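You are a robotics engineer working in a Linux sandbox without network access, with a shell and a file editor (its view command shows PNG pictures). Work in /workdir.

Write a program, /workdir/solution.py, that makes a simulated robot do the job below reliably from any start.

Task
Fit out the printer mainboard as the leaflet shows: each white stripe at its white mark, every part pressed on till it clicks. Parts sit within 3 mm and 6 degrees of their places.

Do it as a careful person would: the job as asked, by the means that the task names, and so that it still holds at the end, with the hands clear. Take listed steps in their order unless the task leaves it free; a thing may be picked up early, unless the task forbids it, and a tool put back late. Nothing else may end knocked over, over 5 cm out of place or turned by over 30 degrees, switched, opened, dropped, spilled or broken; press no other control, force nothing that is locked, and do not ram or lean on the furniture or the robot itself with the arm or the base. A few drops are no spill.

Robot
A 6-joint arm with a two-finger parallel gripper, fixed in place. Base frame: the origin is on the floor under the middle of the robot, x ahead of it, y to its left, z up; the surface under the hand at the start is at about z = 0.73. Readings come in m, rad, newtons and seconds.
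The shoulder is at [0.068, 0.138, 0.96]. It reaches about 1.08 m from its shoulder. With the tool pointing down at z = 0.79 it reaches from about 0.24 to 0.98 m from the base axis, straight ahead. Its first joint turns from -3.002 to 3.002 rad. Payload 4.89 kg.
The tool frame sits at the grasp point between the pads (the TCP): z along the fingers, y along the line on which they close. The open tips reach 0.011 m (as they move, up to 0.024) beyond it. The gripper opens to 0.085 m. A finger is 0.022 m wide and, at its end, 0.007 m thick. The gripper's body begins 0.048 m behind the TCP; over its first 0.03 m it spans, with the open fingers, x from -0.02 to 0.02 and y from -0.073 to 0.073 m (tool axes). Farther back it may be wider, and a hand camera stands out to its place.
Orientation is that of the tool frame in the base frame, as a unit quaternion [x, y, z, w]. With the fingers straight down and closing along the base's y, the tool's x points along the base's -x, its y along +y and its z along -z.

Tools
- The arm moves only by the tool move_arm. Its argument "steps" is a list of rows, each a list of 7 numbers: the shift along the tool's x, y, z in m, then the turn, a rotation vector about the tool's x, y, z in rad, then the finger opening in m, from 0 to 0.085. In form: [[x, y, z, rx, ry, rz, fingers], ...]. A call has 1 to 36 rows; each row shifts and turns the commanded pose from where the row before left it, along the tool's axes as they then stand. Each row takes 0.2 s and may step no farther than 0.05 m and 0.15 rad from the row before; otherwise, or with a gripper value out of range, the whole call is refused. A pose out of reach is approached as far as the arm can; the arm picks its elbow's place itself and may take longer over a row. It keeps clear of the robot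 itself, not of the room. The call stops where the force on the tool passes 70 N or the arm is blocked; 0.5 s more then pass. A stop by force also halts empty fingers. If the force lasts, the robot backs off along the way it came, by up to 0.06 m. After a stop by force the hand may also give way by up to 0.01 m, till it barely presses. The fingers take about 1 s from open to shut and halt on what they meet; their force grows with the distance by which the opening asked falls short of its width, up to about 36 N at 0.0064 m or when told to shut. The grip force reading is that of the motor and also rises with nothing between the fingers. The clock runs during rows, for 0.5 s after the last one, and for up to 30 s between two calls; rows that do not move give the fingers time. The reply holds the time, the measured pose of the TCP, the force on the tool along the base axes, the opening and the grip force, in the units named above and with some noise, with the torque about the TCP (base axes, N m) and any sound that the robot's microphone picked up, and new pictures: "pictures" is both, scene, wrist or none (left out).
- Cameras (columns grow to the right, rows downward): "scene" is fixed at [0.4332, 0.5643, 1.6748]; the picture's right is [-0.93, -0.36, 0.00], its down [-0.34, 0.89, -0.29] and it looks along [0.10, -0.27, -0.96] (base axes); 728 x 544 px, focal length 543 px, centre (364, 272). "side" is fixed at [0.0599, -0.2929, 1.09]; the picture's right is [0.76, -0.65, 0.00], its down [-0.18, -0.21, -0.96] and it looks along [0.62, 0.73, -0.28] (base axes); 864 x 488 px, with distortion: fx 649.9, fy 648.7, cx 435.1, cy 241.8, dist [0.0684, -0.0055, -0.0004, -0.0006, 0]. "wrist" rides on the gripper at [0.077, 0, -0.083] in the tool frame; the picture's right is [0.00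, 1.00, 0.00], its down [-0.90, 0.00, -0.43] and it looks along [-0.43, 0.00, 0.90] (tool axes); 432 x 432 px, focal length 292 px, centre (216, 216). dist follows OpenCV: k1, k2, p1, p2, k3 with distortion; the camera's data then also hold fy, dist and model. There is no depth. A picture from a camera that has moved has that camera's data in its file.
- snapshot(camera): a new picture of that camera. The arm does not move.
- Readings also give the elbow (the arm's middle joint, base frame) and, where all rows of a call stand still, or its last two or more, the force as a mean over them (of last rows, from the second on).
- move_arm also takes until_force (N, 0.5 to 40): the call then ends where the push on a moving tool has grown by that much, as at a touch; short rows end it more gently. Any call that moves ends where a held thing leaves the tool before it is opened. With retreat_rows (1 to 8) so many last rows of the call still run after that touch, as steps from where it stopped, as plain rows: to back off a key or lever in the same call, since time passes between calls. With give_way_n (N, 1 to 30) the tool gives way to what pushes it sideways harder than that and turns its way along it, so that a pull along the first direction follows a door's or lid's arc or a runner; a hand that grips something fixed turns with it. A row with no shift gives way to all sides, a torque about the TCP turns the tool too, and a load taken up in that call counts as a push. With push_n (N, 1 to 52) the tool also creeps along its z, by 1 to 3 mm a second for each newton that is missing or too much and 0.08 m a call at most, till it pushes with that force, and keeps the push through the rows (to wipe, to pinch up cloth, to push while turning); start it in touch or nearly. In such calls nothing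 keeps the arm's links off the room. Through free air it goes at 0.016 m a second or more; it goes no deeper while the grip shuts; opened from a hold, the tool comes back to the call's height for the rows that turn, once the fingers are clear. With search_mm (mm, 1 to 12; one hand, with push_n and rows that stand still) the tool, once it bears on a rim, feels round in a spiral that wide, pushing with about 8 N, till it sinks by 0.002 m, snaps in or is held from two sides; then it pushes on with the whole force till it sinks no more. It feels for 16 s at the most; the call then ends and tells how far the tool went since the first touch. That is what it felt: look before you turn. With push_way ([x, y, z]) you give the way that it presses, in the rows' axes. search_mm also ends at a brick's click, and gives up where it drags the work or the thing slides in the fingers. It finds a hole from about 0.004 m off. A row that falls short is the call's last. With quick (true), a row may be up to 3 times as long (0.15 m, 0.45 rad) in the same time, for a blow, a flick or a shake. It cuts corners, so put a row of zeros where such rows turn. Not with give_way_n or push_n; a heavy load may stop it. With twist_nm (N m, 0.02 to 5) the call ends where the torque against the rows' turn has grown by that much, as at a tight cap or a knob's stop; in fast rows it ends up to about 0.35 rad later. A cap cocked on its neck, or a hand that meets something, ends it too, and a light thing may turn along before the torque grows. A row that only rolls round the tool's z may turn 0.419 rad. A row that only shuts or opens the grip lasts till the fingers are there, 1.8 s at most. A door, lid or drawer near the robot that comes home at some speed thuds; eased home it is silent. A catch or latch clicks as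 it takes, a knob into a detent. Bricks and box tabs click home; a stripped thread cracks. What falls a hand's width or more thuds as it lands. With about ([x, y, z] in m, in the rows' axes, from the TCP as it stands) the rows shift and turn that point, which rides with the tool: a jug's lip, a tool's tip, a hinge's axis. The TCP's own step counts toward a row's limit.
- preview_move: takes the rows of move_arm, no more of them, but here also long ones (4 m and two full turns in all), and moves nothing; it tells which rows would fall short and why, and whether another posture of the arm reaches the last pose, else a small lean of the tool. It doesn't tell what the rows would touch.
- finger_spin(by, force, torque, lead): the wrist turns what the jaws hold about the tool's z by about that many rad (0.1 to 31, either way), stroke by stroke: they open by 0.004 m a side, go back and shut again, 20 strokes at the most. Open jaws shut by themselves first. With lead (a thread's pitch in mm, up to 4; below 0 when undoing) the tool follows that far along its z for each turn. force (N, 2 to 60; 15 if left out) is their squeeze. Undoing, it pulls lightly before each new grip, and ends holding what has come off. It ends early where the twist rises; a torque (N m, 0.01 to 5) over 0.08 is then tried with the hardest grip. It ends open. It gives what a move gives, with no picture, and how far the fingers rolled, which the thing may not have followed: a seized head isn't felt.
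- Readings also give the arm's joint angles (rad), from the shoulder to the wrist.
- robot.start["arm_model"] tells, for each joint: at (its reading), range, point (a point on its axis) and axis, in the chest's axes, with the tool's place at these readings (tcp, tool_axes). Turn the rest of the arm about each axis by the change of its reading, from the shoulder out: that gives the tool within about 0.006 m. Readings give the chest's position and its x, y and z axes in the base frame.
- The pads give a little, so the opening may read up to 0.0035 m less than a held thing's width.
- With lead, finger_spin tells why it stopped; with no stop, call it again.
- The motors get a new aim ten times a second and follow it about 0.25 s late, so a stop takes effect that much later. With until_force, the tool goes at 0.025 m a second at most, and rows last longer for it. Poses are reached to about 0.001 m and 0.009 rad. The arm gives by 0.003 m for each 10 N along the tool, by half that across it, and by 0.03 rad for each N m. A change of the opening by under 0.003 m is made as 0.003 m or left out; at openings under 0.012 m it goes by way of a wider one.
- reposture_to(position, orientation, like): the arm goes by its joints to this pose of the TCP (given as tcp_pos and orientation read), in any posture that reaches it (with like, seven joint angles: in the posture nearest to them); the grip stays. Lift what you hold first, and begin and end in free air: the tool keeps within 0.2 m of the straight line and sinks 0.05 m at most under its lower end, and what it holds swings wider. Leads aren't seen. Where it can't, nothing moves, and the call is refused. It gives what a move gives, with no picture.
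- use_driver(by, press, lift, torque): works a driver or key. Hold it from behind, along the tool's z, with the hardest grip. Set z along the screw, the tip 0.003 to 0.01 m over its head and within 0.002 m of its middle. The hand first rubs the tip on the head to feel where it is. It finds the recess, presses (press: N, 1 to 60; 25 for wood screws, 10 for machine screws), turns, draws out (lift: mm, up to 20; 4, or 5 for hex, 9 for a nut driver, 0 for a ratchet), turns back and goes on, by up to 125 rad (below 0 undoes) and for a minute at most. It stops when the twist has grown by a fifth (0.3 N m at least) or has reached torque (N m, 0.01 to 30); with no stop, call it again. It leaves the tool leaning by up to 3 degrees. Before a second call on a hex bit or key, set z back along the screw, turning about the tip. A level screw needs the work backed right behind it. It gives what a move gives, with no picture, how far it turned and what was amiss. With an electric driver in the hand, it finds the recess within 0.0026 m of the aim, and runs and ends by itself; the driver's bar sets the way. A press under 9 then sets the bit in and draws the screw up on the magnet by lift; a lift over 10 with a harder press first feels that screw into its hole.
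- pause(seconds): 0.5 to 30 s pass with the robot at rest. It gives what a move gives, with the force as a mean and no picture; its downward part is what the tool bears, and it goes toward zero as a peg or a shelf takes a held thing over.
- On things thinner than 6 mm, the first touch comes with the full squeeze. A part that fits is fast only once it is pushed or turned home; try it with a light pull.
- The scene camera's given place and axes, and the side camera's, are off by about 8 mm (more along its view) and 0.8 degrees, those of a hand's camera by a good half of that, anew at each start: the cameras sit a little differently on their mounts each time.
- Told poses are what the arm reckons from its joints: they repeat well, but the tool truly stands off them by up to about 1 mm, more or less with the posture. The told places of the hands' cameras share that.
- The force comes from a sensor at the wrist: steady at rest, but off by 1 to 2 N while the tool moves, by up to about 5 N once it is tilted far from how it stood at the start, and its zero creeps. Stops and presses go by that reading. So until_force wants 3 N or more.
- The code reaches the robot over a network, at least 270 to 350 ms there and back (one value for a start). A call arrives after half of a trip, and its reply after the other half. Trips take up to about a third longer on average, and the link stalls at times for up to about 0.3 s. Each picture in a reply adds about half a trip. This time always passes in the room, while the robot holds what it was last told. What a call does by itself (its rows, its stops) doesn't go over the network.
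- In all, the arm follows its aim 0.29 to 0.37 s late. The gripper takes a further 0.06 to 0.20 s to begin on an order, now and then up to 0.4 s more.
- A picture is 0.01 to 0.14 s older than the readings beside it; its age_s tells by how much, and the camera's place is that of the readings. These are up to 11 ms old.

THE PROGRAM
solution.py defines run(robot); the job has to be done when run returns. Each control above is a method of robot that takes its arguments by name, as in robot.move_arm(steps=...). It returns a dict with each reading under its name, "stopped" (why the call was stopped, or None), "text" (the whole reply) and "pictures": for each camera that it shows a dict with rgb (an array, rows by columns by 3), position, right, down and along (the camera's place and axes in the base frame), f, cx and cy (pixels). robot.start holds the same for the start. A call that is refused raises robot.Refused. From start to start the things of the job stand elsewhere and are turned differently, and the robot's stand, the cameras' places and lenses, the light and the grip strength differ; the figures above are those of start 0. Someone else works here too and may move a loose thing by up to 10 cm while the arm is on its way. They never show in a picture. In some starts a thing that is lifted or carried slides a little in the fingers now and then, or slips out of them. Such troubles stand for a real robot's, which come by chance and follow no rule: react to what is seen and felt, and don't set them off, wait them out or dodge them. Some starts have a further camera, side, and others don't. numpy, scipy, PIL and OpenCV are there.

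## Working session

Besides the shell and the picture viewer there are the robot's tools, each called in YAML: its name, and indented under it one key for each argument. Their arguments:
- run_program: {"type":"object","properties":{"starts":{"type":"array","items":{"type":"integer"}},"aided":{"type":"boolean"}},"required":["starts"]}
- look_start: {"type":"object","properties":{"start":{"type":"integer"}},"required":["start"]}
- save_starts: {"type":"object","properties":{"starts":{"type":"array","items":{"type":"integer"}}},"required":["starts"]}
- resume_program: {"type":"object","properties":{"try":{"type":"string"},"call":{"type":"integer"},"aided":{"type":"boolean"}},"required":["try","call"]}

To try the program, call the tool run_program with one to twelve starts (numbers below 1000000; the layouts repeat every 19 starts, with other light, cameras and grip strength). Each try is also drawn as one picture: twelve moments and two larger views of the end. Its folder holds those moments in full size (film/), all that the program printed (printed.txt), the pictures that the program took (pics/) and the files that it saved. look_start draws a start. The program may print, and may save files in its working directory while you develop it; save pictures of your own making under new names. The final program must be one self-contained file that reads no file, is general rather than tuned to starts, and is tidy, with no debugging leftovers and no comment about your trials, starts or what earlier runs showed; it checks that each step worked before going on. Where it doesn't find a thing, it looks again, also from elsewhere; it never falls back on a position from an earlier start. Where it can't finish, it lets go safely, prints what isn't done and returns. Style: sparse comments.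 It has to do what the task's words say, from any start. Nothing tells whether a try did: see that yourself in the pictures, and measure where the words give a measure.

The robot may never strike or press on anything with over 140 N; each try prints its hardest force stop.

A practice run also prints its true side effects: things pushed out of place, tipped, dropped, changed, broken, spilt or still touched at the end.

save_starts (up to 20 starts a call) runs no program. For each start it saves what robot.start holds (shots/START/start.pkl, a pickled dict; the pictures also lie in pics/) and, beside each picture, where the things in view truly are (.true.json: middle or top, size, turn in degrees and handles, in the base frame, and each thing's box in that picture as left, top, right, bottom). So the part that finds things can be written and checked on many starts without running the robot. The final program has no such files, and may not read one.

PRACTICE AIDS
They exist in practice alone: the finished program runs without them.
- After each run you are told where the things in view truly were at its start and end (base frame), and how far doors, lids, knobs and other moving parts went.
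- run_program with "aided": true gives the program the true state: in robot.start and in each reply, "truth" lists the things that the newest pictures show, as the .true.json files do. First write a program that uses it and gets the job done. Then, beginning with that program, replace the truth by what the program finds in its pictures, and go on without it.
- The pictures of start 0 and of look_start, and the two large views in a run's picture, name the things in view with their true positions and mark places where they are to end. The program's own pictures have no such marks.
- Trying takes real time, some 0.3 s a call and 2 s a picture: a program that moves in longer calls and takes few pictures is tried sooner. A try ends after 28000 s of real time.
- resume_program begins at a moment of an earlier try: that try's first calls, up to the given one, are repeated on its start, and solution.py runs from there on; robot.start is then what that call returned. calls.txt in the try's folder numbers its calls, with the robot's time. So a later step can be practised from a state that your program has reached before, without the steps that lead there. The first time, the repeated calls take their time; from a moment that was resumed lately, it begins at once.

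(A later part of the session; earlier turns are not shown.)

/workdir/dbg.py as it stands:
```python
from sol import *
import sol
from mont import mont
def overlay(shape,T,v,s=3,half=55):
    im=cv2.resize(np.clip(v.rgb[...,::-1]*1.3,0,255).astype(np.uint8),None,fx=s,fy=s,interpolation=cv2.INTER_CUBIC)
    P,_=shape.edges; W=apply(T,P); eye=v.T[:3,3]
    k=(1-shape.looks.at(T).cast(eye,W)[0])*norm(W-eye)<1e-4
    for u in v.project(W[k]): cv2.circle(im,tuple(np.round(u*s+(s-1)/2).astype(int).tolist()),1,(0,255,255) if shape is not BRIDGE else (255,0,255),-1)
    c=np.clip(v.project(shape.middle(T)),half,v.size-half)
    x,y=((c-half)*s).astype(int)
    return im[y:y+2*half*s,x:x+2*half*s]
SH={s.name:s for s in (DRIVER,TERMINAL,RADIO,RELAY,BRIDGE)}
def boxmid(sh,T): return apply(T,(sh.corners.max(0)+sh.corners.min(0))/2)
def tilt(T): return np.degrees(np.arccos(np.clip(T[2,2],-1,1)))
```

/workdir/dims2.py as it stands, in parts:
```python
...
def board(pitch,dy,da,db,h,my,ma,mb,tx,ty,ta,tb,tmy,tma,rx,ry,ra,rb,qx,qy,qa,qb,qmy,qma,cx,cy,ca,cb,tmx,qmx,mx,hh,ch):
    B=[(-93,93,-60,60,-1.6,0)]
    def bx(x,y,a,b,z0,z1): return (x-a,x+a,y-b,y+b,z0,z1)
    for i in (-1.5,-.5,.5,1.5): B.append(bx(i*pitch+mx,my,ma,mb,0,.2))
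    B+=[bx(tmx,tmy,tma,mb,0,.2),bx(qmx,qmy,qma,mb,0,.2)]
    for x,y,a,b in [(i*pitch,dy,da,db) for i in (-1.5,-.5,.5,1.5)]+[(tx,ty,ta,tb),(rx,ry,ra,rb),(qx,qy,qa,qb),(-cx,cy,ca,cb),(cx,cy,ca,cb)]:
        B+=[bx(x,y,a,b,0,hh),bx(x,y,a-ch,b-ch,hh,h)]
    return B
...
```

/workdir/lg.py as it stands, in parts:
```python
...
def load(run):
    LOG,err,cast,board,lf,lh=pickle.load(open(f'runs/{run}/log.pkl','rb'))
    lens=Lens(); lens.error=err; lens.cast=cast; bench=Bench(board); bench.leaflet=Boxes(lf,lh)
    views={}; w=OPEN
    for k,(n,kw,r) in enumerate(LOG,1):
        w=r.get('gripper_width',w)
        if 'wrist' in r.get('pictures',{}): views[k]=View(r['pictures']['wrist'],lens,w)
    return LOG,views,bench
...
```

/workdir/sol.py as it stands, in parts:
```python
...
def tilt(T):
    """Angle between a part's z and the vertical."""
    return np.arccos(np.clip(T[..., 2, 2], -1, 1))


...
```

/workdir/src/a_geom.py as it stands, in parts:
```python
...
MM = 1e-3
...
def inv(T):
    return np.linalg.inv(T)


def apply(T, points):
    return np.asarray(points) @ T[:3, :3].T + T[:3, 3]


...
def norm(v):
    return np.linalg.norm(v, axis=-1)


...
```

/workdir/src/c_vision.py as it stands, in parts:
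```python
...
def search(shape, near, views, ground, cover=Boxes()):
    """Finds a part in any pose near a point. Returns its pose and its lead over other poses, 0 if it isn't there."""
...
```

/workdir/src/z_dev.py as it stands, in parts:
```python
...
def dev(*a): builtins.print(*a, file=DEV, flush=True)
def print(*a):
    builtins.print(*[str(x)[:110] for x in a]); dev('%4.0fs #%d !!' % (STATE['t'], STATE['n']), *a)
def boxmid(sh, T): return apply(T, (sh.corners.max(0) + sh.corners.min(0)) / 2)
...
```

run_program:
  starts: [0,2,3,4,6,7,10,11,12,14,15,16]
  aided: true

```text
start 0: the program ran to its end; ended at 1256 s after 429 calls; force stops 0; side effects: none; picture: runs/007_start0/film.png
truly, at the start (base frame, m): stepper driver middle [0.708, 0.534, 0.747], turned -78.0 degrees; stepper driver middle [0.711, 0.47, 0.747], turned 38.0 degrees; stepper driver middle [0.614, 0.552, 0.747], turned 96.0 degrees; stepper driver middle [0.54, 0.583, 0.741], turned 100.0 degrees; terminal block middle [0.586, 0.495, 0.748], turned 71.0 degrees; bed relay middle [0.728, 0.42, 0.75], turned -76.0 degrees; radio module middle [0.552, 0.018, 0.746], turned -94.0 degrees; fan bridge middle [0.729, 0.28, 0.759], turned -90.0 degrees; printer mainboard middle [0.613, 0.28, 0.747], turned -90.0 degrees; printer spares board middle [0.635, 0.28, 0.737], turned -90.0 degrees; yellow bench cloth middle [0.706, -0.183, 0.749], its own corners [[0.642, -0.116, 0.739], [0.691, -0.187, 0.73], [0.679, -0.229, 0.742], [0.76, -0.112, 0.731]], 25% lying open; mainboard leaflet middle [0.927, 0.212, 0.863], turned -103.0 degrees
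truly, at the end (base frame, m): stepper driver middle [0.641, 0.298, 0.757], turned -90.0 degrees; stepper driver middle [0.641, 0.332, 0.757], turned -90.0 degrees; stepper driver middle [0.641, 0.264, 0.757], turned -90.0 degrees; stepper driver middle [0.641, 0.23, 0.757], turned -90.0 degrees; terminal block middle [0.582, 0.336, 0.757], turned -90.0 degrees; bed relay middle [0.586, 0.281, 0.758], turned 90.0 degrees; radio module middle [0.588, 0.226, 0.754], turned -91.0 degrees; fan bridge middle [0.641, 0.281, 0.768], turned -90.0 degrees; printer mainboard middle [0.614, 0.281, 0.747], turned -90.0 degrees; printer spares board middle [0.635, 0.28, 0.737], turned -90.0 degrees; mainboard leaflet middle [0.927, 0.212, 0.863], turned -103.0 degrees
stepper driver: stopped in row 16: the held thing left the tool; the commanded pose is now the measured one
stepper driver: stopped in row 28: the held thing left the tool; the commanded pose is now the measured one
radio module: stopped in row 5: the held thing left the tool; the commanded pose is now the measured one
radio module: the radio module may have been moved
All parts are pressed on.

start 2: the program ran to its end; ended at 1163 s after 407 calls; force stops 0; side effects: none; picture: runs/007_start2/film.png
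truly, at the start (base frame, m): stepper driver middle [0.451, 0.523, 0.738], turned -22.0 degrees; stepper driver middle [0.701, 0.51, 0.747], turned -43.0 degrees; stepper driver middle [0.567, 0.642, 0.747], turned -3.0 degrees; stepper driver middle [0.471, 0.573, 0.747], turned 133.0 degrees; terminal block middle [0.681, 0.681, 0.738], turned 31.0 degrees; bed relay middle [0.624, 0.16, 0.75], turned 131.0 degrees; radio module middle [0.529, 0.23, 0.746], turned -73.0 degrees; fan bridge middle [0.679, 0.38, 0.759], turned -90.0 degrees; yellow bench cloth middle [0.656, -0.083, 0.749], its own corners [[0.592, -0.016, 0.739], [0.641, -0.087, 0.73], [0.629, -0.129, 0.742], [0.71, -0.012, 0.731]], 25% lying open
truly, at the end (base frame, m): stepper driver middle [0.59, 0.398, 0.757], turned -90.0 degrees; stepper driver middle [0.59, 0.432, 0.757], turned -90.0 degrees; stepper driver middle [0.59, 0.33, 0.757], turned -90.0 degrees; stepper driver middle [0.59, 0.364, 0.757], turned -90.0 degrees; terminal block middle [0.531, 0.436, 0.757], turned -90.0 degrees; bed relay middle [0.535, 0.381, 0.759], turned 90.0 degrees; radio module middle [0.537, 0.326, 0.754], turned -90.0 degrees; fan bridge middle [0.59, 0.381, 0.768], turned -90.0 degrees; printer mainboard middle [0.563, 0.381, 0.747], turned -90.0 degrees; printer spares board middle [0.585, 0.38, 0.737], turned -90.0 degrees; mainboard leaflet middle [0.884, 0.345, 0.863], turned -89.0 degrees
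radio module: the radio module may have been moved
All parts are pressed on.

start 3: the program ran to its end; ended at 1221 s after 422 calls; force stops 0; side effects: none; picture: runs/007_start3/film.png
truly, at the start (base frame, m): stepper driver middle [0.564, 0.478, 0.74], turned 105.0 degrees; stepper driver middle [0.66, 0.343, 0.747], turned -170.0 degrees; stepper driver middle [0.471, 0.256, 0.747], turned -4.0 degrees; stepper driver middle [0.699, 0.406, 0.747], turned 39.0 degrees; terminal block middle [0.506, 0.34, 0.748], turned -105.0 degrees; bed relay middle [0.669, 0.029, 0.75], turned 128.0 degrees; radio module middle [0.488, 0.031, 0.746], turned 40.0 degrees; fan bridge middle [0.679, 0.18, 0.759], turned -90.0 degrees
truly, at the end (base frame, m): stepper driver middle [0.591, 0.129, 0.757], turned -90.0 degrees; stepper driver middle [0.59, 0.197, 0.757], turned -90.0 degrees; stepper driver middle [0.59, 0.231, 0.757], turned -90.0 degrees; stepper driver middle [0.59, 0.163, 0.757], turned -89.0 degrees; terminal block middle [0.531, 0.235, 0.757], turned -90.0 degrees; bed relay middle [0.535, 0.18, 0.758], turned 90.0 degrees; radio module middle [0.538, 0.125, 0.754], turned -90.0 degrees; fan bridge middle [0.59, 0.18, 0.768], turned -90.0 degrees; printer mainboard middle [0.563, 0.18, 0.747], turned -90.0 degrees; printer spares board middle [0.585, 0.18, 0.737], turned -90.0 degrees; mainboard leaflet middle [0.882, 0.135, 0.863], turned -89.0 degrees
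stepper driver: stopped in row 16: the held thing left the tool; the commanded pose is now the measured one
stepper driver: stopped in row 6: the held thing left the tool; the commanded pose is now the measured one
stepper driver: the stepper driver may have been moved
stepper driver: stopped in row 1: the held thing left the tool; the commanded pose is now the measured one
stepper driver: stopped in row 23: the held thing left the tool; the commanded pose is now the measured one
stepper driver: stopped in row 7: the held thing left the tool; the commanded pose is now the measured one
All parts are pressed on.

start 4: the program ran to its end; ended at 847 s after 293 calls; force stops 0; side effects: none; picture: runs/007_start4/film.png
truly, at the start (base frame, m): stepper driver middle [0.509, 0.526, 0.741], turned 114.0 degrees; stepper driver middle [0.606, 0.358, 0.747], turned 76.0 degrees; stepper driver middle [0.561, 0.492, 0.747], turned 87.0 degrees; stepper driver middle [0.441, 0.48, 0.741], turned 141.0 degrees; terminal block middle [0.576, 0.084, 0.748], turned 115.0 degrees; bed relay middle [0.607, 0.014, 0.75], turned 78.0 degrees; radio module middle [0.515, 0.054, 0.746], turned -158.0 degrees; fan bridge middle [0.679, 0.23, 0.759], turned -90.0 degrees; printer mainboard middle [0.563, 0.23, 0.747], turned -90.0 degrees; printer spares board middle [0.585, 0.23, 0.737], turned -90.0 degrees; mainboard leaflet middle [0.869, 0.172, 0.863], turned -96.0 degrees; yellow bench cloth middle [0.656, -0.233, 0.749], its own corners [[0.592, -0.166, 0.739], [0.641, -0.237, 0.73], [0.629, -0.279, 0.742], [0.71, -0.162, 0.731]], 25% lying open
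truly, at the end (base frame, m): stepper driver middle [0.59, 0.214, 0.757], turned -90.0 degrees; stepper driver middle [0.59, 0.282, 0.757], turned -90.0 degrees; stepper driver middle [0.59, 0.248, 0.757], turned -90.0 degrees; stepper driver middle [0.59, 0.18, 0.757], turned -89.0 degrees; terminal block middle [0.531, 0.286, 0.757], turned -90.0 degrees; bed relay middle [0.535, 0.231, 0.758], turned 90.0 degrees; radio module middle [0.537, 0.176, 0.754], turned -90.0 degrees; fan bridge middle [0.59, 0.231, 0.768], turned -90.0 degrees; printer mainboard middle [0.563, 0.231, 0.747], turned -90.0 degrees; printer spares board middle [0.585, 0.23, 0.737], turned -90.0 degrees; mainboard leaflet middle [0.869, 0.172, 0.863], turned -96.0 degrees
stepper driver: the stepper driver may have been moved
All parts are pressed on.

start 6: the program ran to its end; ended at 998 s after 351 calls; force stops 0; side effects: none; picture: runs/007_start6/film.png
truly, at the start (base frame, m): stepper driver middle [0.661, 0.395, 0.747], turned 177.0 degrees; stepper driver middle [0.842, 0.439, 0.747], turned -25.0 degrees; stepper driver middle [0.602, 0.458, 0.742], turned -158.0 degrees; stepper driver middle [0.8, 0.495, 0.747], turned -179.0 degrees; terminal block middle [0.681, 0.466, 0.748], turned 103.0 degrees; bed relay middle [0.747, 0.095, 0.75], turned -28.0 degrees; radio module middle [0.621, 0.049, 0.746], turned -177.0 degrees; fan bridge middle [0.746, 0.022, 0.759], turned 165.0 degrees; yellow bench cloth middle [0.806, -0.233, 0.749], its own corners [[0.742, -0.166, 0.739], [0.791, -0.237, 0.73], [0.779, -0.279, 0.742], [0.86, -0.162, 0.731]], 25% lying open
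truly, at the end (base frame, m): stepper driver middle [0.741, 0.179, 0.757], turned -90.0 degrees; stepper driver middle [0.741, 0.281, 0.757], turned -90.0 degrees; stepper driver middle [0.741, 0.213, 0.757], turned -90.0 degrees; stepper driver middle [0.741, 0.247, 0.757], turned -90.0 degrees; terminal block middle [0.682, 0.285, 0.757], turned -90.0 degrees; bed relay middle [0.686, 0.23, 0.758], turned -90.0 degrees; radio module middle [0.688, 0.175, 0.754], turned -90.0 degrees; fan bridge middle [0.741, 0.23, 0.768], turned 90.0 degrees; printer mainboard middle [0.714, 0.23, 0.747], turned -90.0 degrees; printer spares board middle [0.736, 0.23, 0.737], turned -90.0 degrees; mainboard leaflet middle [1.008, 0.307, 0.863], turned -99.0 degrees
All parts are pressed on.

start 7: the program ran to its end; ended at 1228 s after 417 calls; force stops 0; side effects: none; picture: runs/007_start7/film.png
truly, at the start (base frame, m): stepper driver middle [0.571, 0.357, 0.747], turned -36.0 degrees; stepper driver middle [0.672, 0.369, 0.747], turned 153.0 degrees; stepper driver middle [0.553, 0.508, 0.747], turned -128.0 degrees; stepper driver middle [0.568, 0.06, 0.747], turned -138.0 degrees; terminal block middle [0.497, 0.35, 0.738], turned 60.0 degrees; bed relay middle [0.644, 0.021, 0.75], turned -79.0 degrees; radio module middle [0.657, -0.044, 0.746], turned -99.0 degrees; fan bridge middle [0.729, 0.23, 0.759], turned -90.0 degrees; printer mainboard middle [0.613, 0.23, 0.747], turned -90.0 degrees; printer spares board middle [0.635, 0.23, 0.737], turned -90.0 degrees
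truly, at the end (base frame, m): stepper driver middle [0.641, 0.247, 0.757], turned -90.0 degrees; stepper driver middle [0.641, 0.213, 0.757], turned -90.0 degrees; stepper driver middle [0.641, 0.281, 0.757], turned -90.0 degrees; stepper driver middle [0.641, 0.179, 0.757], turned -90.0 degrees; terminal block middle [0.582, 0.285, 0.757], turned -90.0 degrees; bed relay middle [0.586, 0.23, 0.758], turned -90.0 degrees; radio module middle [0.588, 0.175, 0.754], turned -91.0 degrees; fan bridge middle [0.641, 0.23, 0.768], turned -90.0 degrees; printer mainboard middle [0.614, 0.23, 0.747], turned -90.0 degrees; printer spares board middle [0.635, 0.23, 0.737], turned -90.0 degrees; mainboard leaflet middle [0.929, 0.163, 0.863], turned -93.0 degrees
stepper driver: the stepper driver may have been moved
stepper driver: the stepper driver may have been moved
stepper driver: stopped in row 10: the held thing left the tool; the commanded pose is now the measured one
stepper driver: the stepper driver may have been moved
stepper driver: the stepper driver may have been moved
stepper driver: stopped in row 3: the held thing left the tool; the commanded pose is now the measured one
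stepper driver: stopped in row 12: the held thing left the tool; the commanded pose is now the measured one
All parts are pressed on.

start 10: the program ran to its end; ended at 897 s after 319 calls; force stops 0; side effects: none; picture: runs/007_start10/film.png
truly, at the start (base frame, m): stepper driver middle [0.474, 0.327, 0.747], turned -41.0 degrees; stepper driver middle [0.681, 0.382, 0.747], turned 48.0 degrees; stepper driver middle [0.527, 0.426, 0.747], turned -58.0 degrees; stepper driver middle [0.573, 0.445, 0.747], turned 63.0 degrees; terminal block middle [0.458, 0.437, 0.746], turned -13.0 degrees; bed relay middle [0.659, 0.005, 0.75], turned 129.0 degrees; radio module middle [0.569, 0.03, 0.746], turned -151.0 degrees; fan bridge middle [0.689, 0.245, 0.759], turned 76.0 degrees; printer mainboard middle [0.563, 0.18, 0.747], turned -90.0 degrees
truly, at the end (base frame, m): stepper driver middle [0.59, 0.129, 0.757], turned -90.0 degrees; stepper driver middle [0.59, 0.231, 0.757], turned -90.0 degrees; stepper driver middle [0.59, 0.163, 0.757], turned -90.0 degrees; stepper driver middle [0.59, 0.197, 0.757], turned -90.0 degrees; terminal block middle [0.531, 0.235, 0.757], turned -90.0 degrees; bed relay middle [0.535, 0.18, 0.758], turned 89.0 degrees; radio module middle [0.537, 0.125, 0.754], turned -90.0 degrees; fan bridge middle [0.59, 0.18, 0.768], turned 90.0 degrees; printer mainboard middle [0.563, 0.18, 0.747], turned -90.0 degrees; printer spares board middle [0.585, 0.18, 0.737], turned -90.0 degrees; mainboard leaflet middle [0.87, 0.101, 0.863], turned -85.0 degrees
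All parts are pressed on.

start 11: the program ran to its end; ended at 884 s after 309 calls; force stops 0; side effects: none; picture: runs/007_start11/film.png
truly, at the start (base frame, m): stepper driver middle [0.483, 0.607, 0.747], turned 150.0 degrees; stepper driver middle [0.682, 0.502, 0.747], turned -25.0 degrees; stepper driver middle [0.527, 0.454, 0.747], turned -58.0 degrees; stepper driver middle [0.561, 0.189, 0.747], turned 135.0 degrees; terminal block middle [0.492, 0.496, 0.748], turned 149.0 degrees; bed relay middle [0.651, 0.133, 0.75], turned 164.0 degrees; radio module middle [0.46, 0.371, 0.744], turned 177.0 degrees; fan bridge middle [0.679, 0.33, 0.759], turned -90.0 degrees; yellow bench cloth middle [0.656, -0.133, 0.749], its own corners [[0.592, -0.066, 0.739], [0.641, -0.137, 0.73], [0.629, -0.179, 0.742], [0.71, -0.062, 0.731]], 25% lying open; printer mainboard middle [0.563, 0.33, 0.747], turned -90.0 degrees; printer spares board middle [0.585, 0.33, 0.737], turned -90.0 degrees
truly, at the end (base frame, m): stepper driver middle [0.59, 0.347, 0.757], turned -90.0 degrees; stepper driver middle [0.59, 0.381, 0.757], turned -90.0 degrees; stepper driver middle [0.59, 0.313, 0.757], turned -90.0 degrees; stepper driver middle [0.59, 0.279, 0.757], turned -90.0 degrees; terminal block middle [0.531, 0.385, 0.757], turned -91.0 degrees; bed relay middle [0.535, 0.33, 0.759], turned 90.0 degrees; radio module middle [0.537, 0.275, 0.754], turned -90.0 degrees; fan bridge middle [0.59, 0.33, 0.768], turned -90.0 degrees; printer mainboard middle [0.563, 0.33, 0.747], turned -90.0 degrees; printer spares board middle [0.585, 0.33, 0.737], turned -90.0 degrees; mainboard leaflet middle [0.874, 0.376, 0.863], turned -91.0 degrees
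stepper driver: the stepper driver may have been moved
All parts are pressed on.

start 12: the program ran to its end; ended at 1002 s after 354 calls; force stops 0; side effects: none; picture: runs/007_start12/film.png
truly, at the start (base frame, m): stepper driver middle [0.521, 0.529, 0.747], turned -104.0 degrees; stepper driver middle [0.699, 0.427, 0.747], turned 4.0 degrees; stepper driver middle [0.471, 0.542, 0.747], turned -163.0 degrees; stepper driver middle [0.448, 0.259, 0.74], turned 178.0 degrees; terminal block middle [0.644, 0.555, 0.748], turned 58.0 degrees; bed relay middle [0.648, 0.408, 0.75], turned 44.0 degrees; radio module middle [0.545, 0.086, 0.746], turned -34.0 degrees; fan bridge middle [0.679, 0.28, 0.759], turned -90.0 degrees; yellow bench cloth middle [0.656, -0.183, 0.749], its own corners [[0.592, -0.116, 0.739], [0.641, -0.187, 0.73], [0.629, -0.229, 0.742], [0.71, -0.112, 0.731]], 25% lying open
truly, at the end (base frame, m): stepper driver middle [0.591, 0.332, 0.757], turned -90.0 degrees; stepper driver middle [0.591, 0.264, 0.757], turned -90.0 degrees; stepper driver middle [0.591, 0.298, 0.757], turned -90.0 degrees; stepper driver middle [0.591, 0.23, 0.757], turned -90.0 degrees; terminal block middle [0.532, 0.336, 0.757], turned -90.0 degrees; bed relay middle [0.536, 0.281, 0.758], turned 90.0 degrees; radio module middle [0.538, 0.226, 0.754], turned -90.0 degrees; fan bridge middle [0.591, 0.281, 0.768], turned -90.0 degrees; printer mainboard middle [0.564, 0.281, 0.747], turned -90.0 degrees; printer spares board middle [0.585, 0.28, 0.737], turned -90.0 degrees; mainboard leaflet middle [0.828, 0.233, 0.863], turned -88.0 degrees
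stepper driver: stopped in row 6: the held thing left the tool; the commanded pose is now the measured one
stepper driver: stopped in row 17: the held thing left the tool; the commanded pose is now the measured one
All parts are pressed on.

start 14: the program ran to its end; ended at 496 s after 166 calls; force stops 0; side effects: none; picture: runs/007_start14/film.png
truly, at the start (base frame, m): stepper driver middle [0.677, 0.568, 0.747], turned -76.0 degrees; stepper driver middle [0.789, 0.525, 0.747], turned 116.0 degrees; stepper driver middle [0.673, 0.47, 0.747], turned -8.0 degrees; stepper driver middle [0.839, 0.595, 0.747], turned -36.0 degrees; terminal block middle [0.596, 0.542, 0.738], turned -108.0 degrees; bed relay middle [0.838, 0.131, 0.75], turned 16.0 degrees; radio module middle [0.689, 0.146, 0.746], turned 149.0 degrees; fan bridge middle [0.853, 0.366, 0.759], turned 95.0 degrees; yellow bench cloth middle [0.806, -0.133, 0.749], its own corners [[0.742, -0.066, 0.739], [0.791, -0.137, 0.73], [0.779, -0.179, 0.742], [0.86, -0.062, 0.731]], 25% lying open
truly, at the end (base frame, m): stepper driver middle [0.741, 0.347, 0.757], turned -90.0 degrees; stepper driver middle [0.773, 0.52, 0.747], turned -180.0 degrees; stepper driver middle [0.741, 0.381, 0.757], turned -90.0 degrees; stepper driver middle [0.839, 0.595, 0.747], turned -36.0 degrees; terminal block middle [0.596, 0.542, 0.738], turned -108.0 degrees; bed relay middle [0.838, 0.131, 0.75], turned 16.0 degrees; radio module middle [0.689, 0.146, 0.746], turned 149.0 degrees; fan bridge middle [0.853, 0.366, 0.759], turned 95.0 degrees; printer mainboard middle [0.714, 0.33, 0.747], turned -90.0 degrees; printer spares board middle [0.735, 0.33, 0.737], turned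 -90.0 degrees; mainboard leaflet middle [1.024, 0.342, 0.863], turned -91.0 degrees
stepper driver: no free way for the arm
stepper driver: no free way for the arm
stepper driver: no free way for the arm
stepper driver: no free way for the arm
stepper driver: no free way for the arm
stepper driver: no free way for the arm
stepper driver: no free way for the arm
stepper driver: no free way for the arm
stepper driver: no free way for the arm
stepper driver: no free way for the arm
stepper driver: no free way for the arm
stepper driver: no free way for the arm
stepper driver: no free way for the arm
stepper driver: no free way for the arm
stepper driver: no free way for the arm
Stopped: the stepper driver could not be fitted. Not fitted: stepper driver, stepper driver, terminal block, radio module, bed relay, fan bridge

start 15: the program ran to its end; ended at 1121 s after 405 calls; force stops 0; side effects: none; picture: runs/007_start15/film.png
truly, at the start (base frame, m): stepper driver middle [0.563, 0.509, 0.747], turned -14.0 degrees; stepper driver middle [0.643, 0.401, 0.747], turned 92.0 degrees; stepper driver middle [0.707, 0.521, 0.742], turned 90.0 degrees; stepper driver middle [0.589, 0.418, 0.747], turned -142.0 degrees; terminal block middle [0.594, 0.458, 0.748], turned -178.0 degrees; bed relay middle [0.66, 0.077, 0.75], turned -86.0 degrees; radio module middle [0.547, -0.033, 0.746], turned -32.0 degrees; fan bridge middle [0.729, 0.23, 0.759], turned -90.0 degrees
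truly, at the end (base frame, m): stepper driver middle [0.64, 0.213, 0.757], turned -90.0 degrees; stepper driver middle [0.64, 0.281, 0.757], turned -90.0 degrees; stepper driver middle [0.64, 0.179, 0.757], turned -90.0 degrees; stepper driver middle [0.64, 0.247, 0.757], turned -90.0 degrees; terminal block middle [0.582, 0.285, 0.757], turned -90.0 degrees; bed relay middle [0.585, 0.23, 0.759], turned -90.0 degrees; radio module middle [0.587, 0.175, 0.754], turned -90.0 degrees; fan bridge middle [0.64, 0.23, 0.768], turned -90.0 degrees; printer mainboard middle [0.613, 0.23, 0.747], turned -90.0 degrees; printer spares board middle [0.635, 0.23, 0.737], turned -90.0 degrees; mainboard leaflet middle [0.912, 0.289, 0.863], turned -94.0 degrees
stepper driver: the stepper driver may have been moved
All parts are pressed on.

start 16: the program did not end by itself; ended at 844 s after 286 calls; force stops 0; side effects: none; picture: runs/007_start16/film.png
truly, at the start (base frame, m): stepper driver middle [0.535, 0.41, 0.747], turned -20.0 degrees; stepper driver middle [0.765, 0.145, 0.742], turned 0.0 degrees; stepper driver middle [0.524, 0.579, 0.74], turned 101.0 degrees; stepper driver middle [0.543, 0.119, 0.747], turned -4.0 degrees; terminal block middle [0.569, 0.583, 0.738], turned -156.0 degrees; bed relay middle [0.646, 0.141, 0.75], turned -168.0 degrees; radio module middle [0.55, 0.006, 0.746], turned -117.0 degrees; fan bridge middle [0.774, 0.296, 0.747], turned -90.0 degrees; printer mainboard middle [0.613, 0.28, 0.747], turned -90.0 degrees; printer spares board middle [0.635, 0.28, 0.737], turned -90.0 degrees
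truly, at the end (base frame, m): stepper driver middle [0.641, 0.297, 0.757], turned -90.0 degrees; stepper driver middle [0.641, 0.229, 0.757], turned -90.0 degrees; stepper driver middle [0.641, 0.263, 0.757], turned -90.0 degrees; stepper driver middle [0.641, 0.331, 0.757], turned -90.0 degrees; terminal block middle [0.582, 0.335, 0.757], turned -90.0 degrees; bed relay middle [0.586, 0.28, 0.759], turned -90.0 degrees; radio module middle [0.588, 0.225, 0.754], turned -90.0 degrees; fan bridge middle [0.774, 0.296, 0.747], turned -90.0 degrees; mainboard leaflet middle [0.903, 0.311, 0.863], turned -92.0 degrees; printer spares board middle [0.635, 0.28, 0.737], turned -90.0 degrees; printer mainboard middle [0.614, 0.28, 0.747], turned -90.0 degrees; pink screen cloth middle [0.705, 0.713, 0.751], its own corners [[0.666, 0.801, 0.732], [0.689, 0.71, 0.731], [0.741, 0.647, 0.731], [0.722, 0.745, 0.78]], 20% lying open
stepper driver: stopped in row 4: the held thing left the tool; the commanded pose is now the measured one
stepper driver: stopped in row 10: the held thing left the tool; the commanded pose is now the measured one
```

```bash
cd /workdir; ls runs/007_start16; cat runs/007_start16/printed.txt | tail; tail -12 runs/007_start16/dev.txt | cut -c1-250; tail -3 runs/007_start16/calls.txt | cut -c1-200; echo; tail -28 runs/007_start14/dev.txt | cut -c1-200 | head -14; grep -h cpu runs/007*/dev.txt
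```

```text
calls.txt
dev.txt
film
film.png
pics
printed.txt
solution.py
stepper driver: stopped in row 4: the held thing left the tool; the commanded pose is now the measured one
stepper driver: stopped in row 10: the held thing left the tool; the commanded pose is now the measured one
 789s #266 plan_fitting: w22 play12 m2.68 lean 0->0 tip [ 0.   0.  13.3]
 802s #270 descend: left 0.2
 804s #271 look_in_hand: slid 0.5 sup 0.83 moved [ 0.7 -0.4  0.1] 0.1deg w-0.1 err [-0.7 -0.1 -0.5] t1/1 yaw 13/-167.0
 813s #275 look_in_hand: slid 0.1 sup 0.81 moved [ 0.7 -0.4  0.1] 0.0deg w-0.1 err [-0.5 -0.7 -0.1] t1/1 yaw 90/-90.0
      [277] stopped in row 7: touch F[-0.4, -0.3, 1.0]
 818s #277 descend: left 8.5
      [278] the tool went since the first touch: [0.0003, -0.0001, -0.0053] | heard: snap | stopped in row 11: it sank and bears again, or is held from two sides; the commanded pose is now the measured one F[0.2, -0.1, 1.1]
 826s #279 press: {'search_mm': 4} height [ -0.5 -27.3  -0.4] F [-2.6, -2.4, 2.6]
 831s #282 release: at [ -0.5 -27.3  -0.4]
 833s #283 seen_in_place: True err [-1.1 -0.1 -0.5] t0/0 yaw 90/-90.0
 833s #283 fit: =========== bed relay
 844s #286 examine: fan bridge [780 295 748] err [-0.1  0.5 -0.3] t72/72 yaw -90/-90.0
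284 835.5 s move_arm
285 839.0 s move_arm
286 843.5 s move_arm

 471s #160 !! stepper driver: no free way for the arm
 471s #160 !! stepper driver: no free way for the arm
 471s #160 !! stepper driver: no free way for the arm
 471s #160 !! stepper driver: no free way for the arm
 471s #160 !! stepper driver: no free way for the arm
 471s #160 !! stepper driver: no free way for the arm
 471s #160 !! stepper driver: no free way for the arm
 471s #160 !! stepper driver: no free way for the arm
 471s #160 !! stepper driver: no free way for the arm
 471s #160 !! stepper driver: no free way for the arm
 471s #160 !! stepper driver: no free way for the arm
 471s #160 !! stepper driver: no free way for the arm
 471s #160 !! stepper driver: no free way for the arm
 471s #160 !! stepper driver: no free way for the arm
cpu 127 wall 1363
cpu 83 wall 1065
cpu 84 wall 1023
cpu 98 wall 1172
cpu 54 wall 619
cpu 97 wall 1300
cpu 118 wall 1359
cpu 115 wall 1316
cpu 84 wall 960
cpu 87 wall 1084
cpu 124 wall 1308
```

```bash
cd /workdir; for s in 0 2 3 4 6 7 10 11 12 14 15 16; do echo "-- $s: $(grep look_in_hand runs/007_start$s/dev.txt | awk '{printf "%s/%s ", $5,$7}')"; done; grep -h "press:" runs/007*/dev.txt | grep search | head -40 | cut -c1-150; grep -h "seen_in_place: False\|press_from" runs/007*/dev.txt
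```

```text
-- 0: 0.5/0.67 0.6/0.72 0.7/0.28 1.2/0.44 0.4/0.54 0.1/0.70 0.2/0.90 0.1/0.59 0.3/0.73 0.1/0.65 0.5/0.60 0.4/0.71 0.7/0.67 0.1/0.73 0.3/0.65 0.4/0.70 0.4/0.68 0.2/0.83 0.6/0.72 0.1/0.80 0.7/0.27 0.4/0.77 0.4/0.46 0.0/0.60 0.4/0.54 0.2/0.69 0.3/0.63 0.3/0.37 0.8/0.70 0.5/0.68 0.3/0.63 0.1/0.60 0.4/0.80 0.2/0.68 0.4/0.73 0.1/0.09 0.2/0.91 1.3/0.57 1.0/0.44 0.6/0.67 0.1/0.70 0.1/0.93 1.8/0.50 0.2/0.81 0.1/0.74 
-- 2: 0.3/0.67 0.3/0.67 0.5/0.31 0.8/0.39 0.7/0.47 0.1/0.52 0.2/0.77 0.3/0.84 0.1/0.73 0.2/0.87 0.2/0.69 0.2/0.80 0.3/0.63 0.3/0.80 0.2/0.37 0.5/0.44 0.3/0.54 0.3/0.59 1.1/0.37 1.3/0.86 0.3/0.74 0.1/0.58 0.9/0.62 1.0/0.84 0.5/0.73 0.2/0.78 0.5/0.35 0.1/0.57 0.2/0.55 0.1/0.62 0.2/0.70 0.0/0.76 0.5/0.80 0.1/0.74 0.5/0.62 0.2/0.61 0.4/0.80 0.3/0.73 0.8/0.66 0.4/0.68 0.2/0.93 0.1/0.74 0.4/0.89 0.2/0.86 
-- 3: 0.3/0.26 0.2/0.43 0.5/0.51 0.5/0.44 1.1/0.58 0.4/0.67 0.9/0.56 0.8/0.65 0.5/0.55 0.5/0.54 0.7/0.36 0.6/0.46 0.5/0.63 0.3/0.30 0.5/0.52 0.4/0.55 0.2/0.52 0.5/0.47 0.1/0.53 0.7/0.60 0.4/0.67 0.9/0.64 0.2/0.75 0.6/0.54 0.5/0.35 0.4/0.42 0.4/0.60 0.1/0.11 0.7/0.77 0.5/0.61 0.3/0.61 0.5/0.51 0.1/0.54 0.6/0.69 0.5/0.64 0.7/0.68 0.1/0.68 0.6/0.80 0.3/0.70 0.6/0.69 0.3/0.67 
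-- 4: 0.6/0.29 0.1/0.63 0.5/0.48 0.1/0.47 0.4/0.66 0.5/0.74 0.3/0.67 0.7/0.42 0.3/0.53 0.1/0.52 0.3/0.58 0.0/0.70 0.5/0.42 0.7/0.54 0.4/0.47 0.1/0.50 0.4/0.53 0.2/0.65 0.6/0.40 0.7/0.57 0.2/0.40 0.4/0.62 0.4/0.67 0.3/0.65 0.7/0.67 0.0/0.68 0.5/0.83 0.2/0.73 0.2/0.82 0.2/0.72 
-- 6: 0.7/0.53 0.2/0.65 0.4/0.42 0.7/0.45 0.3/0.42 0.2/0.58 0.7/0.54 0.6/0.62 0.7/0.51 0.4/0.75 0.4/0.43 0.5/0.62 0.3/0.49 0.6/0.66 0.3/0.46 0.4/0.65 0.3/0.22 1.1/0.55 0.4/0.42 0.2/0.57 0.7/0.79 0.2/0.61 0.4/0.61 0.1/0.58 0.1/0.57 0.1/0.73 0.2/0.25 0.5/0.64 0.3/0.51 0.2/0.59 0.3/0.86 0.2/0.78 0.7/0.73 0.1/0.65 0.5/0.69 0.4/0.67 0.5/0.81 0.2/0.69 
-- 7: 0.5/0.61 0.3/0.65 0.9/0.34 0.6/0.44 0.6/0.65 0.3/0.56 0.7/0.62 0.2/0.67 0.7/0.51 0.3/0.44 0.5/0.39 0.9/0.59 0.4/0.42 0.3/0.53 0.3/0.41 1.1/0.13 0.3/0.52 0.4/0.68 0.2/0.43 0.5/0.36 0.5/0.44 0.4/0.53 0.2/0.53 0.6/0.69 0.1/0.79 1.6/0.70 1.7/0.24 0.8/0.69 0.5/0.70 0.7/0.51 0.0/0.59 2.2/0.38 1.3/0.36 0.6/0.75 0.3/0.63 0.7/0.75 0.1/0.70 0.6/0.82 0.2/0.70 0.5/0.73 0.2/0.62 
-- 10: 0.6/0.65 0.7/0.68 0.3/0.59 0.2/0.68 0.3/0.66 0.2/0.82 0.4/0.35 1.1/0.44 0.5/0.74 0.1/0.65 0.2/0.64 0.2/0.74 0.3/0.41 1.1/0.57 0.2/0.66 0.1/0.61 0.2/0.50 1.0/0.47 0.5/0.65 0.2/0.66 0.8/0.61 0.3/0.72 0.5/0.65 0.1/0.73 0.4/0.81 0.2/0.71 0.3/0.83 0.1/0.74 0.5/0.80 0.1/0.75 0.4/0.96 0.3/0.76 0.3/0.76 0.2/0.63 
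-- 11: 1.0/0.57 0.1/0.64 0.6/0.84 0.5/0.57 0.3/0.62 0.1/0.54 0.9/0.54 0.3/0.68 0.4/0.63 0.6/0.86 0.5/0.28 0.4/0.51 0.3/0.45 0.1/0.54 0.9/0.73 0.2/0.57 0.4/0.62 0.2/0.54 0.7/0.35 1.2/0.44 0.8/0.72 0.2/0.57 0.7/0.78 0.2/0.62 0.3/0.61 0.4/0.61 0.5/0.75 0.0/0.73 0.4/0.77 0.2/0.73 0.6/0.73 0.1/0.74 
-- 12: 1.4/0.56 0.3/0.68 0.6/0.72 0.7/0.78 0.3/0.68 0.1/0.81 0.3/0.46 1.2/0.74 0.4/0.59 0.2/0.60 0.5/0.76 0.1/0.79 0.7/0.88 0.6/0.50 0.5/0.66 0.0/0.64 1.1/0.64 0.2/0.75 0.4/0.46 0.7/0.85 0.3/0.51 0.0/0.67 0.1/0.19 1.1/0.66 0.2/0.34 0.4/0.37 0.3/0.78 0.5/0.73 0.1/0.70 0.4/0.91 0.1/0.89 0.7/0.75 0.1/0.70 0.4/0.80 0.1/0.70 0.7/0.74 0.3/0.71 
-- 14: 0.8/0.65 0.8/0.48 1.0/0.58 0.8/0.78 0.6/0.62 0.2/0.76 0.3/0.36 0.6/0.61 0.5/0.62 0.2/0.55 0.3/0.49 0.7/0.64 0.6/0.60 0.3/0.51 1.0/0.63 0.6/0.52 0.6/0.56 
-- 15: 0.9/0.35 0.9/0.67 0.4/0.48 0.0/0.52 1.1/0.49 0.7/0.63 1.9/0.67 1.4/0.60 0.4/0.41 0.1/0.53 0.7/0.57 0.3/0.59 1.0/0.60 0.7/0.68 0.8/0.57 0.8/0.61 0.3/0.55 0.6/0.62 0.4/0.57 0.5/0.65 1.7/0.58 0.7/0.56 0.3/0.41 0.2/0.52 0.5/0.55 0.4/0.66 0.7/0.67 1.0/0.71 1.0/0.53 0.7/0.60 0.4/0.49 0.2/0.67 1.0/0.45 0.4/0.74 0.4/0.42 0.2/0.54 0.8/0.76 0.2/0.57 0.5/0.67 0.2/0.60 0.2/0.74 0.3/0.60 0.4/0.66 0.4/0.57 
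-- 16: 0.8/0.25 0.6/0.49 0.6/0.69 0.5/0.56 0.1/0.60 0.7/0.45 0.8/0.57 0.7/0.65 0.2/0.61 0.4/0.54 0.2/0.87 2.3/0.41 0.7/0.23 0.6/0.77 1.7/0.51 0.3/0.66 0.4/0.76 0.1/0.65 0.5/0.80 0.1/0.70 0.4/0.65 0.3/0.83 0.9/0.79 0.1/0.68 0.6/0.74 0.1/0.74 0.5/0.83 0.1/0.81 
1127s #384 press: {'search_mm': 4} height [ 54.7 -25.7  -0.4] F [-0.5, 0.5, 0.3]
1192s #404 press: {'search_mm': 4} height [  0.4 -26.8   1.3] F [-0.5, 0.7, 3.2]
 270s #94 press: {'search_mm': 4} height [-51.   27.3   0.2] F [-0.6, 1.0, 3.2]
 728s #254 press: {'search_mm': 4} height [-55.2 -32.   -0.7] F [1.0, 1.7, 1.3]
 779s #274 press: {'search_mm': 4} height [ 54.7 -26.2  -0.2] F [0.0, 1.4, 2.0]
 836s #294 press: {'search_mm': 4} height [ -0.8 -28.3  -1.6] F [0.3, 1.1, 2.1]
 666s #229 press: {'search_mm': 4} height [-54.9 -32.2   0.1] F [1.7, 0.6, 0.7]
 765s #265 press: {'search_mm': 4} height [ 55.2 -26.   -0.1] F [-3.3, -0.5, 3.9]
 826s #285 press: {'search_mm': 4} height [ -0.  -28.2   0.3] F [-0.2, 1.7, 1.8]
 833s #290 press: {'search_mm': 4} height [-55.4 -30.7  -0.6] F [-0.2, 0.6, 1.4]
 891s #310 press: {'search_mm': 4} height [ 54.3 -25.5  -0.3] F [-1.8, 0.7, 3.7]
 944s #330 press: {'search_mm': 4} height [ -0.3 -27.1  -0.5] F [-0.5, 0.8, 1.3]
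 994s #350 press: {'search_mm': 4} height [-1.  27.7  0.1] F [-0.2, 0.5, 0.9]
 637s #221 press: {'search_mm': 4} height [17.4 27.4 -0.3] F [-0.2, 0.4, 1.5]
1007s #361 press: {'search_mm': 4} height [ 54.6 -24.6  -0.3] F [-0.7, -0.5, 2.9]
1060s #381 press: {'search_mm': 4} height [  0.3 -27.9  -0.2] F [-3.2, -1.0, 3.1]
 464s #154 press: {'search_mm': 4} height [17.2 25.2  2.8] F [-0.6, 0.9, 2.5]
 772s #259 press: {'search_mm': 4} height [ 55.2 -25.9  -0.3] F [-1.2, -0.1, 2.7]
 826s #279 press: {'search_mm': 4} height [ -0.5 -27.3  -0.4] F [-2.6, -2.4, 2.6]
1039s #363 press: {'search_mm': 4} height [ 54.3 -25.2  -0.3] F [0.4, -0.6, 3.2]
1101s #383 press: {'search_mm': 4} height [ -0.4 -27.9  -0.2] F [0.9, -0.5, 0.6]
1101s #378 press: {'search_mm': 4} height [ 54.7 -24.7  -0.4] F [-0.5, 0.0, 3.2]
1155s #398 press: {'search_mm': 4} height [ -0.4 -27.    0.2] F [-0.6, -0.1, 2.3]
1213s #418 press: {'search_mm': 4} height [-0.4 28.1 -0.6] F [-0.3, 0.2, 2.8]
 728s #249 press: {'search_mm': 4} height [ 55.1 -26.1  -0.1] F [-0.1, 1.0, 2.1]
 787s #269 press: {'search_mm': 4} height [  0.2 -28.   -0.4] F [0.5, 0.3, 0.7]
 876s #306 press: {'search_mm': 4} height [ 55.  -25.1  -0. ] F [0.5, 0.9, 0.4]
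 932s #326 press: {'search_mm': 4} height [ -0.1 -27.2  -0.1] F [-0.1, 0.4, 0.5]
1111s #373 press: {'search_mm': 4} height [ 54.6 -24.4  -0.3] F [-0.2, -0.7, 1.7]
1166s #393 press: {'search_mm': 4} height [ -0.1 -27.5  -0.2] F [0.6, -0.5, 1.6]
 174s #53 press_from_above: 1
 846s #289 press_from_above: 1
```

```bash
cd /workdir; python3 - <<'E'
import re,glob
import numpy as np
for s in (0,2,3,4,6,7,10,11,12,14,15,16):
    L=open(f'runs/007_start{s}/dev.txt').read().split('\n')
    for l in L:
        m=re.search(r'look_in_hand: slid (\S+) sup (\S+).*err \[(.*?)\] t(\d+)/(\d+)',l)
        if m:
            e=np.array(m[3].split(),float)
            if np.linalg.norm(e)>2.2 or abs(int(m[4])-int(m[5]))>3 or float(m[1])>1.5: print(s,l[:170])
E
echo; grep -B14 -A3 "press_from_above" runs/007*/dev.txt | cut -c1-260 | sed 's/runs.007_start//; s/.dev.txt//'
```

```text
0  128s #38 look_in_hand: slid 0.7 sup 0.28 moved [ 0.9 -0.   0.8] 0.5deg w0.1 err [ 2.3 -0.5 -0.9] t89/93 yaw 150/-23.0
0 1173s #400 look_in_hand: slid 1.8 sup 0.50 moved [ 2.5 -0.2  0.1] 0.3deg w-0.2 err [ 0.3 -1.2  3.3] t0/1 yaw -90/90.0
2  493s #174 look_in_hand: slid 1.1 sup 0.37 moved [0.7 0.1 0.5] 2.4deg w-0.1 err [-1.5  1.4 -1. ] t87/93 yaw -47/130.0
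2  504s #178 look_in_hand: slid 1.3 sup 0.86 moved [-0.6  0.1  0.5] 2.6deg w-0.1 err [-0.3 -0.2  0.9] t0/6 yaw -0/0.0
2  595s #210 look_in_hand: slid 0.9 sup 0.62 moved [ 0.4  0.  -0.1] 3.7deg w0.2 err [ 0.5  0.2 -0.7] t94/90 yaw -4/-91.0
2  788s #278 look_in_hand: slid 0.2 sup 0.70 moved [ 0.1  0.1 -0.5] 0.7deg w0.0 err [ 0.1  0.  -0.1] t12/90 yaw -148/32.0
2  800s #282 look_in_hand: slid 0.0 sup 0.76 moved [ 0.2  0.1 -0.5] 0.7deg w0.0 err [0.6 0.4 0. ] t0/78 yaw 90/-91.0
3  250s #78 look_in_hand: slid 0.4 sup 0.67 moved [-0.4  0.5 -0.1] 3.5deg w0.0 err [ 1.4  0.6 -0.6] t91/87 yaw -1/-177.0
3  284s #90 look_in_hand: slid 0.9 sup 0.56 moved [-0.1  0.6  0.1] 2.7deg w0.0 err [ 0.2 -0.1 -0.5] t102/97 yaw -0/-9.0
6  244s #78 look_in_hand: slid 0.6 sup 0.62 moved [ 0.2 -0.1  0.2] 4.3deg w-0.2 err [-0.1  0.3 -0.3] t92/88 yaw -178/-6.0
7  808s #267 look_in_hand: slid 1.6 sup 0.70 moved [ 1.9  0.1 -0.3] 0.1deg w0.0 err [-0.5 -0.2 -1.5] t90/91 yaw -89/-124.0
7  820s #271 look_in_hand: slid 1.7 sup 0.24 moved [ 3.4  0.2 -0.3] 1.0deg w0.0 err [-1.9 -0.   1.9] t1/1 yaw -0/0.0
7  987s #329 look_in_hand: slid 2.2 sup 0.38 moved [-0.9  0.2  0.2] 4.3deg w-0.1 err [-1.3  0.7  0.9] t95/90 yaw 60/60.0
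12   83s #22 look_in_hand: slid 1.4 sup 0.56 moved [-1.1  0.  -0.2] 3.2deg w-0.3 err [ 1.   0.7 -0.7] t94/90 yaw 3/-26.0
12   91s #26 look_in_hand: slid 0.3 sup 0.68 moved [-1.   0.1 -0.2] 4.2deg w-0.3 err [ 0.1  0.1 -0.4] t91/86 yaw 3/179.0
14   86s #22 look_in_hand: slid 0.8 sup 0.65 moved [-0.1 -0.3  0.4] 3.1deg w-0.1 err [-0.4  0.9 -0.7] t94/90 yaw -7/94.0
14   98s #26 look_in_hand: slid 0.8 sup 0.48 moved [-0.5 -0.4  0.4] 4.8deg w-0.1 err [ 0.3 -0.2 -0.7] t91/86 yaw -177/-4.0
14  132s #38 look_in_hand: slid 1.0 sup 0.58 moved [-0.  -0.4  0.4] 3.5deg w-0.1 err [ 0.5 -0.8  0.2] t104/100 yaw -180/180.0
14  467s #158 look_in_hand: slid 0.6 sup 0.56 moved [ 0.8 -0.2 -0.1] 2.0deg w0.1 err [ 0.  -0.1  0.3] t105/100 yaw -179/178.0
15   86s #22 look_in_hand: slid 0.9 sup 0.35 moved [0.4 0.1 0.4] 1.3deg w0.0 err [-0.4 -1.   0.1] t89/93 yaw -81/102.0
15  185s #58 look_in_hand: slid 1.1 sup 0.49 moved [-0.4 -0.3  0.1] 4.0deg w-0.2 err [ 0.9 -0.4 -0.7] t94/88 yaw -143/33.0
15  194s #62 look_in_hand: slid 0.7 sup 0.63 moved [-0.7 -0.2  0.1] 6.4deg w-0.2 err [ 0.9 -1.1 -0.3] t92/85 yaw 151/-33.0
15  230s #74 look_in_hand: slid 1.9 sup 0.67 moved [-2.4 -0.1 -0.1] 0.1deg w0.0 err [ 1.1 -0.7  0.7] t90/91 yaw 5/96.0
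15  414s #142 look_in_hand: slid 0.8 sup 0.57 moved [-0.6 -0.3  0.7] 2.7deg w0.2 err [-0.2 -0.6  0.5] t103/99 yaw 161/156.0
15  562s #197 look_in_hand: slid 1.7 sup 0.58 moved [-1.7 -0.2  0.3] 0.0deg w0.4 err [ 1.7 -0.1  0.7] t90/92 yaw -127/108.0
15  718s #249 look_in_hand: slid 0.7 sup 0.67 moved [-0.2 -0.1  0.3] 2.9deg w0.2 err [-0.5 -0.  -0. ] t103/99 yaw 118/115.0
16  398s #130 look_in_hand: slid 2.3 sup 0.41 moved [2.4 0.1 0.4] 1.6deg w0.1 err [-1.2  1.2 -2. ] t91/91 yaw 148/136.0
16  409s #134 look_in_hand: slid 0.7 sup 0.23 moved [2.9 0.1 0.4] 2.1deg w0.1 err [-2.8  0.1  2.3] t1/0 yaw 0/0.0
16  450s #150 look_in_hand: slid 1.7 sup 0.51 moved [ 1.3 -0.3  0.1] 1.8deg w0.1 err [-1.3 -0.3  2.6] t2/1 yaw -90/-90.0

3-      [28] stopped in row 7: touch F[-1.2, -0.9, -0.5]
3-  99s #28 descend: left 8.2
3- 103s #31 release: at [-210.8   25.4   -7.8]
3- 110s #33 examine: stepper driver [588 389 746] err [-0.4  0.3  0.3] t0/0 yaw 149/149.0
3- 110s #33 plan_fitting: w13 play12 m2.66 lean 0->0 tip [ 0.  3. 11.]
3- 128s #37 descend: left 0.4
3- 130s #38 look_in_hand: slid 0.5 sup 0.51 moved [-0.4  0.4  0. ] 0.4deg w0.2 err [ 0.9 -0.2  0.3] t0/1 yaw 149/149.0
3-      [41] stopped in row 16: the held thing left the tool; the commanded pose is now the measured one F[-0.2, 1.1, -0.9]
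3- 138s #41 !! stepper driver: stopped in row 16: the held thing left the tool; the commanded pose is now the measured one
3- 154s #46 examine: stepper driver [590 231 754] err [-0.3  0.2  0.3] t0/0 yaw -91/-90.0
3-      [49] stopped in row 13: touch F[-0.1, 0.8, 0.7]
3- 166s #49 descend: left 3.1
3-      [50] heard: snap F[-6.6, 0.5, 42.2]
3- 171s #51 press: {} height None F [1.8, 1.2, 2.5]
3: 174s #53 press_from_above: 1
3- 174s #53 fit: =========== stepper driver
3- 185s #56 examine: stepper driver [661 345 747] err [-0.1  0.5  0.5] t90/90 yaw 89/-170.0
3- 185s #56 plan_turning: w23 play12 m2.23 lean 0->0 tip [-5.2  0.   4.8] to t90
--
3-      [263] stopped in row 6: touch F[-1.3, 2.3, 2.1]
3- 776s #263 descend: left 9.4
3- 781s #266 release: at [-168.9   26.    -6.7]
3- 789s #268 examine: stepper driver [590 349 746] err [-0.2  0.1  0.3] t0/0 yaw -1/0.0
3- 789s #268 plan_fitting: w13 play12 m2.66 lean 0->0 tip [ 0.  3. 11.]
3- 801s #272 descend: left 0.2
3- 803s #273 look_in_hand: slid 0.4 sup 0.60 moved [-0.1  0.4 -0.1] 0.2deg w0.2 err [-0.2  0.1  0.3] t0/0 yaw -1/-1.0
3-      [277] stopped in row 7: the held thing left the tool; the commanded pose is now the measured one F[0.1, 1.1, 0.0]
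3- 812s #277 !! stepper driver: stopped in row 7: the held thing left the tool; the commanded pose is now the measured one
3- 827s #282 examine: stepper driver [591 163 754] err [ 0.5  0.5 -1.7] t0/0 yaw -90/-89.0
3-      [285] stopped in row 12: touch F[-0.2, 0.8, 0.4]
3- 838s #285 descend: left 4.1
3-      [286] heard: snap F[-8.3, -1.1, 41.2]
3- 843s #287 press: {} height None F [1.8, 0.1, 2.7]
3: 846s #289 press_from_above: 1
3- 846s #289 fit: =========== stepper driver
3- 857s #292 search: stepper driver 2 views lead 0.00
3- 862s #293 examine: stepper driver [564 478 742] err [-0.5 -0.2  0.3] t180/180 yaw 105/105.0
```

```bash
cd /workdir; cat > t_slide.py <<'E'
from lg import *
import glob,sys,os
D=[]
for run in sorted(os.path.basename(p) for p in glob.glob('runs/'+sys.argv[1]+'_*')):
    if not os.path.exists(f'runs/{run}/ev.pkl'): continue
    LOG,views,bench=load(run); EV=pickle.load(open(f'runs/{run}/ev.pkl','rb'))
    tb=[t for _,_,r in LOG for t in r.get('truth',[]) if t['name']=='printer mainboard'][0]; off=bench.board[:3,3]-tb['centre']
    prev=None
    for e in EV:
        if e[0]=='exam': prev=None; continue
        _,k,name,held,gt,w=e[:6]; v=views[k]; sh=SH[name]
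        ts=[t for t in LOG[k-1][2]['truth'] if t['name']==name]
        if not ts: continue
        t=min(ts,key=lambda t:norm(t['centre']-boxmid(sh,v.tool@held)))
        p=apply(inv(v.tool),t['centre']+off)
        cur=dict(run=run,k=k,name=name,held=held,gt=gt,w=w,p=p,t=t,pic=LOG[k-1][2]['pictures']['wrist'],width=v.opening,lens=v.lens,tool=v.tool)
        if prev is not None:
            d=p-prev['p']; D.append((prev,cur))
            if norm(d)>1.7*MM: print(run,k,name[:4],'w%.0f'%(w*1e3),'d tool',d*1e3,'g0',-prev['tool'][2,:3],'g1',-v.tool[2,:3],'tilt',t['tilt'],'planned',round(tilt(v.tool@inv(gt))))
        prev=cur
pickle.dump(D,open('hand_%s.pkl'%sys.argv[1],'wb')); print(len(D))
E
python3 t_slide.py 007
```

```text
007_start0 400 bed  w26 d tool [0.9 0.1 2.8] g0 [0. 0. 1.] g1 [0. 0. 1.] tilt 1 planned 0
007_start15 201 step w13 d tool [-1.4  0.5  0.8] g0 [ 0.7 -0.   0.7] g1 [-0.7  0.   0.7] tilt 2 planned 0
007_start4 189 step w17 d tool [-0.5  0.6  1.6] g0 [ 0.7 -0.   0.7] g1 [-0.7  0.   0.7] tilt 1 planned 1
007_start7 192 step w13 d tool [-0.1  1.5  0.9] g0 [-0. -0.  1.] g1 [-0. -0.  1.] tilt 0 planned 0
195
```

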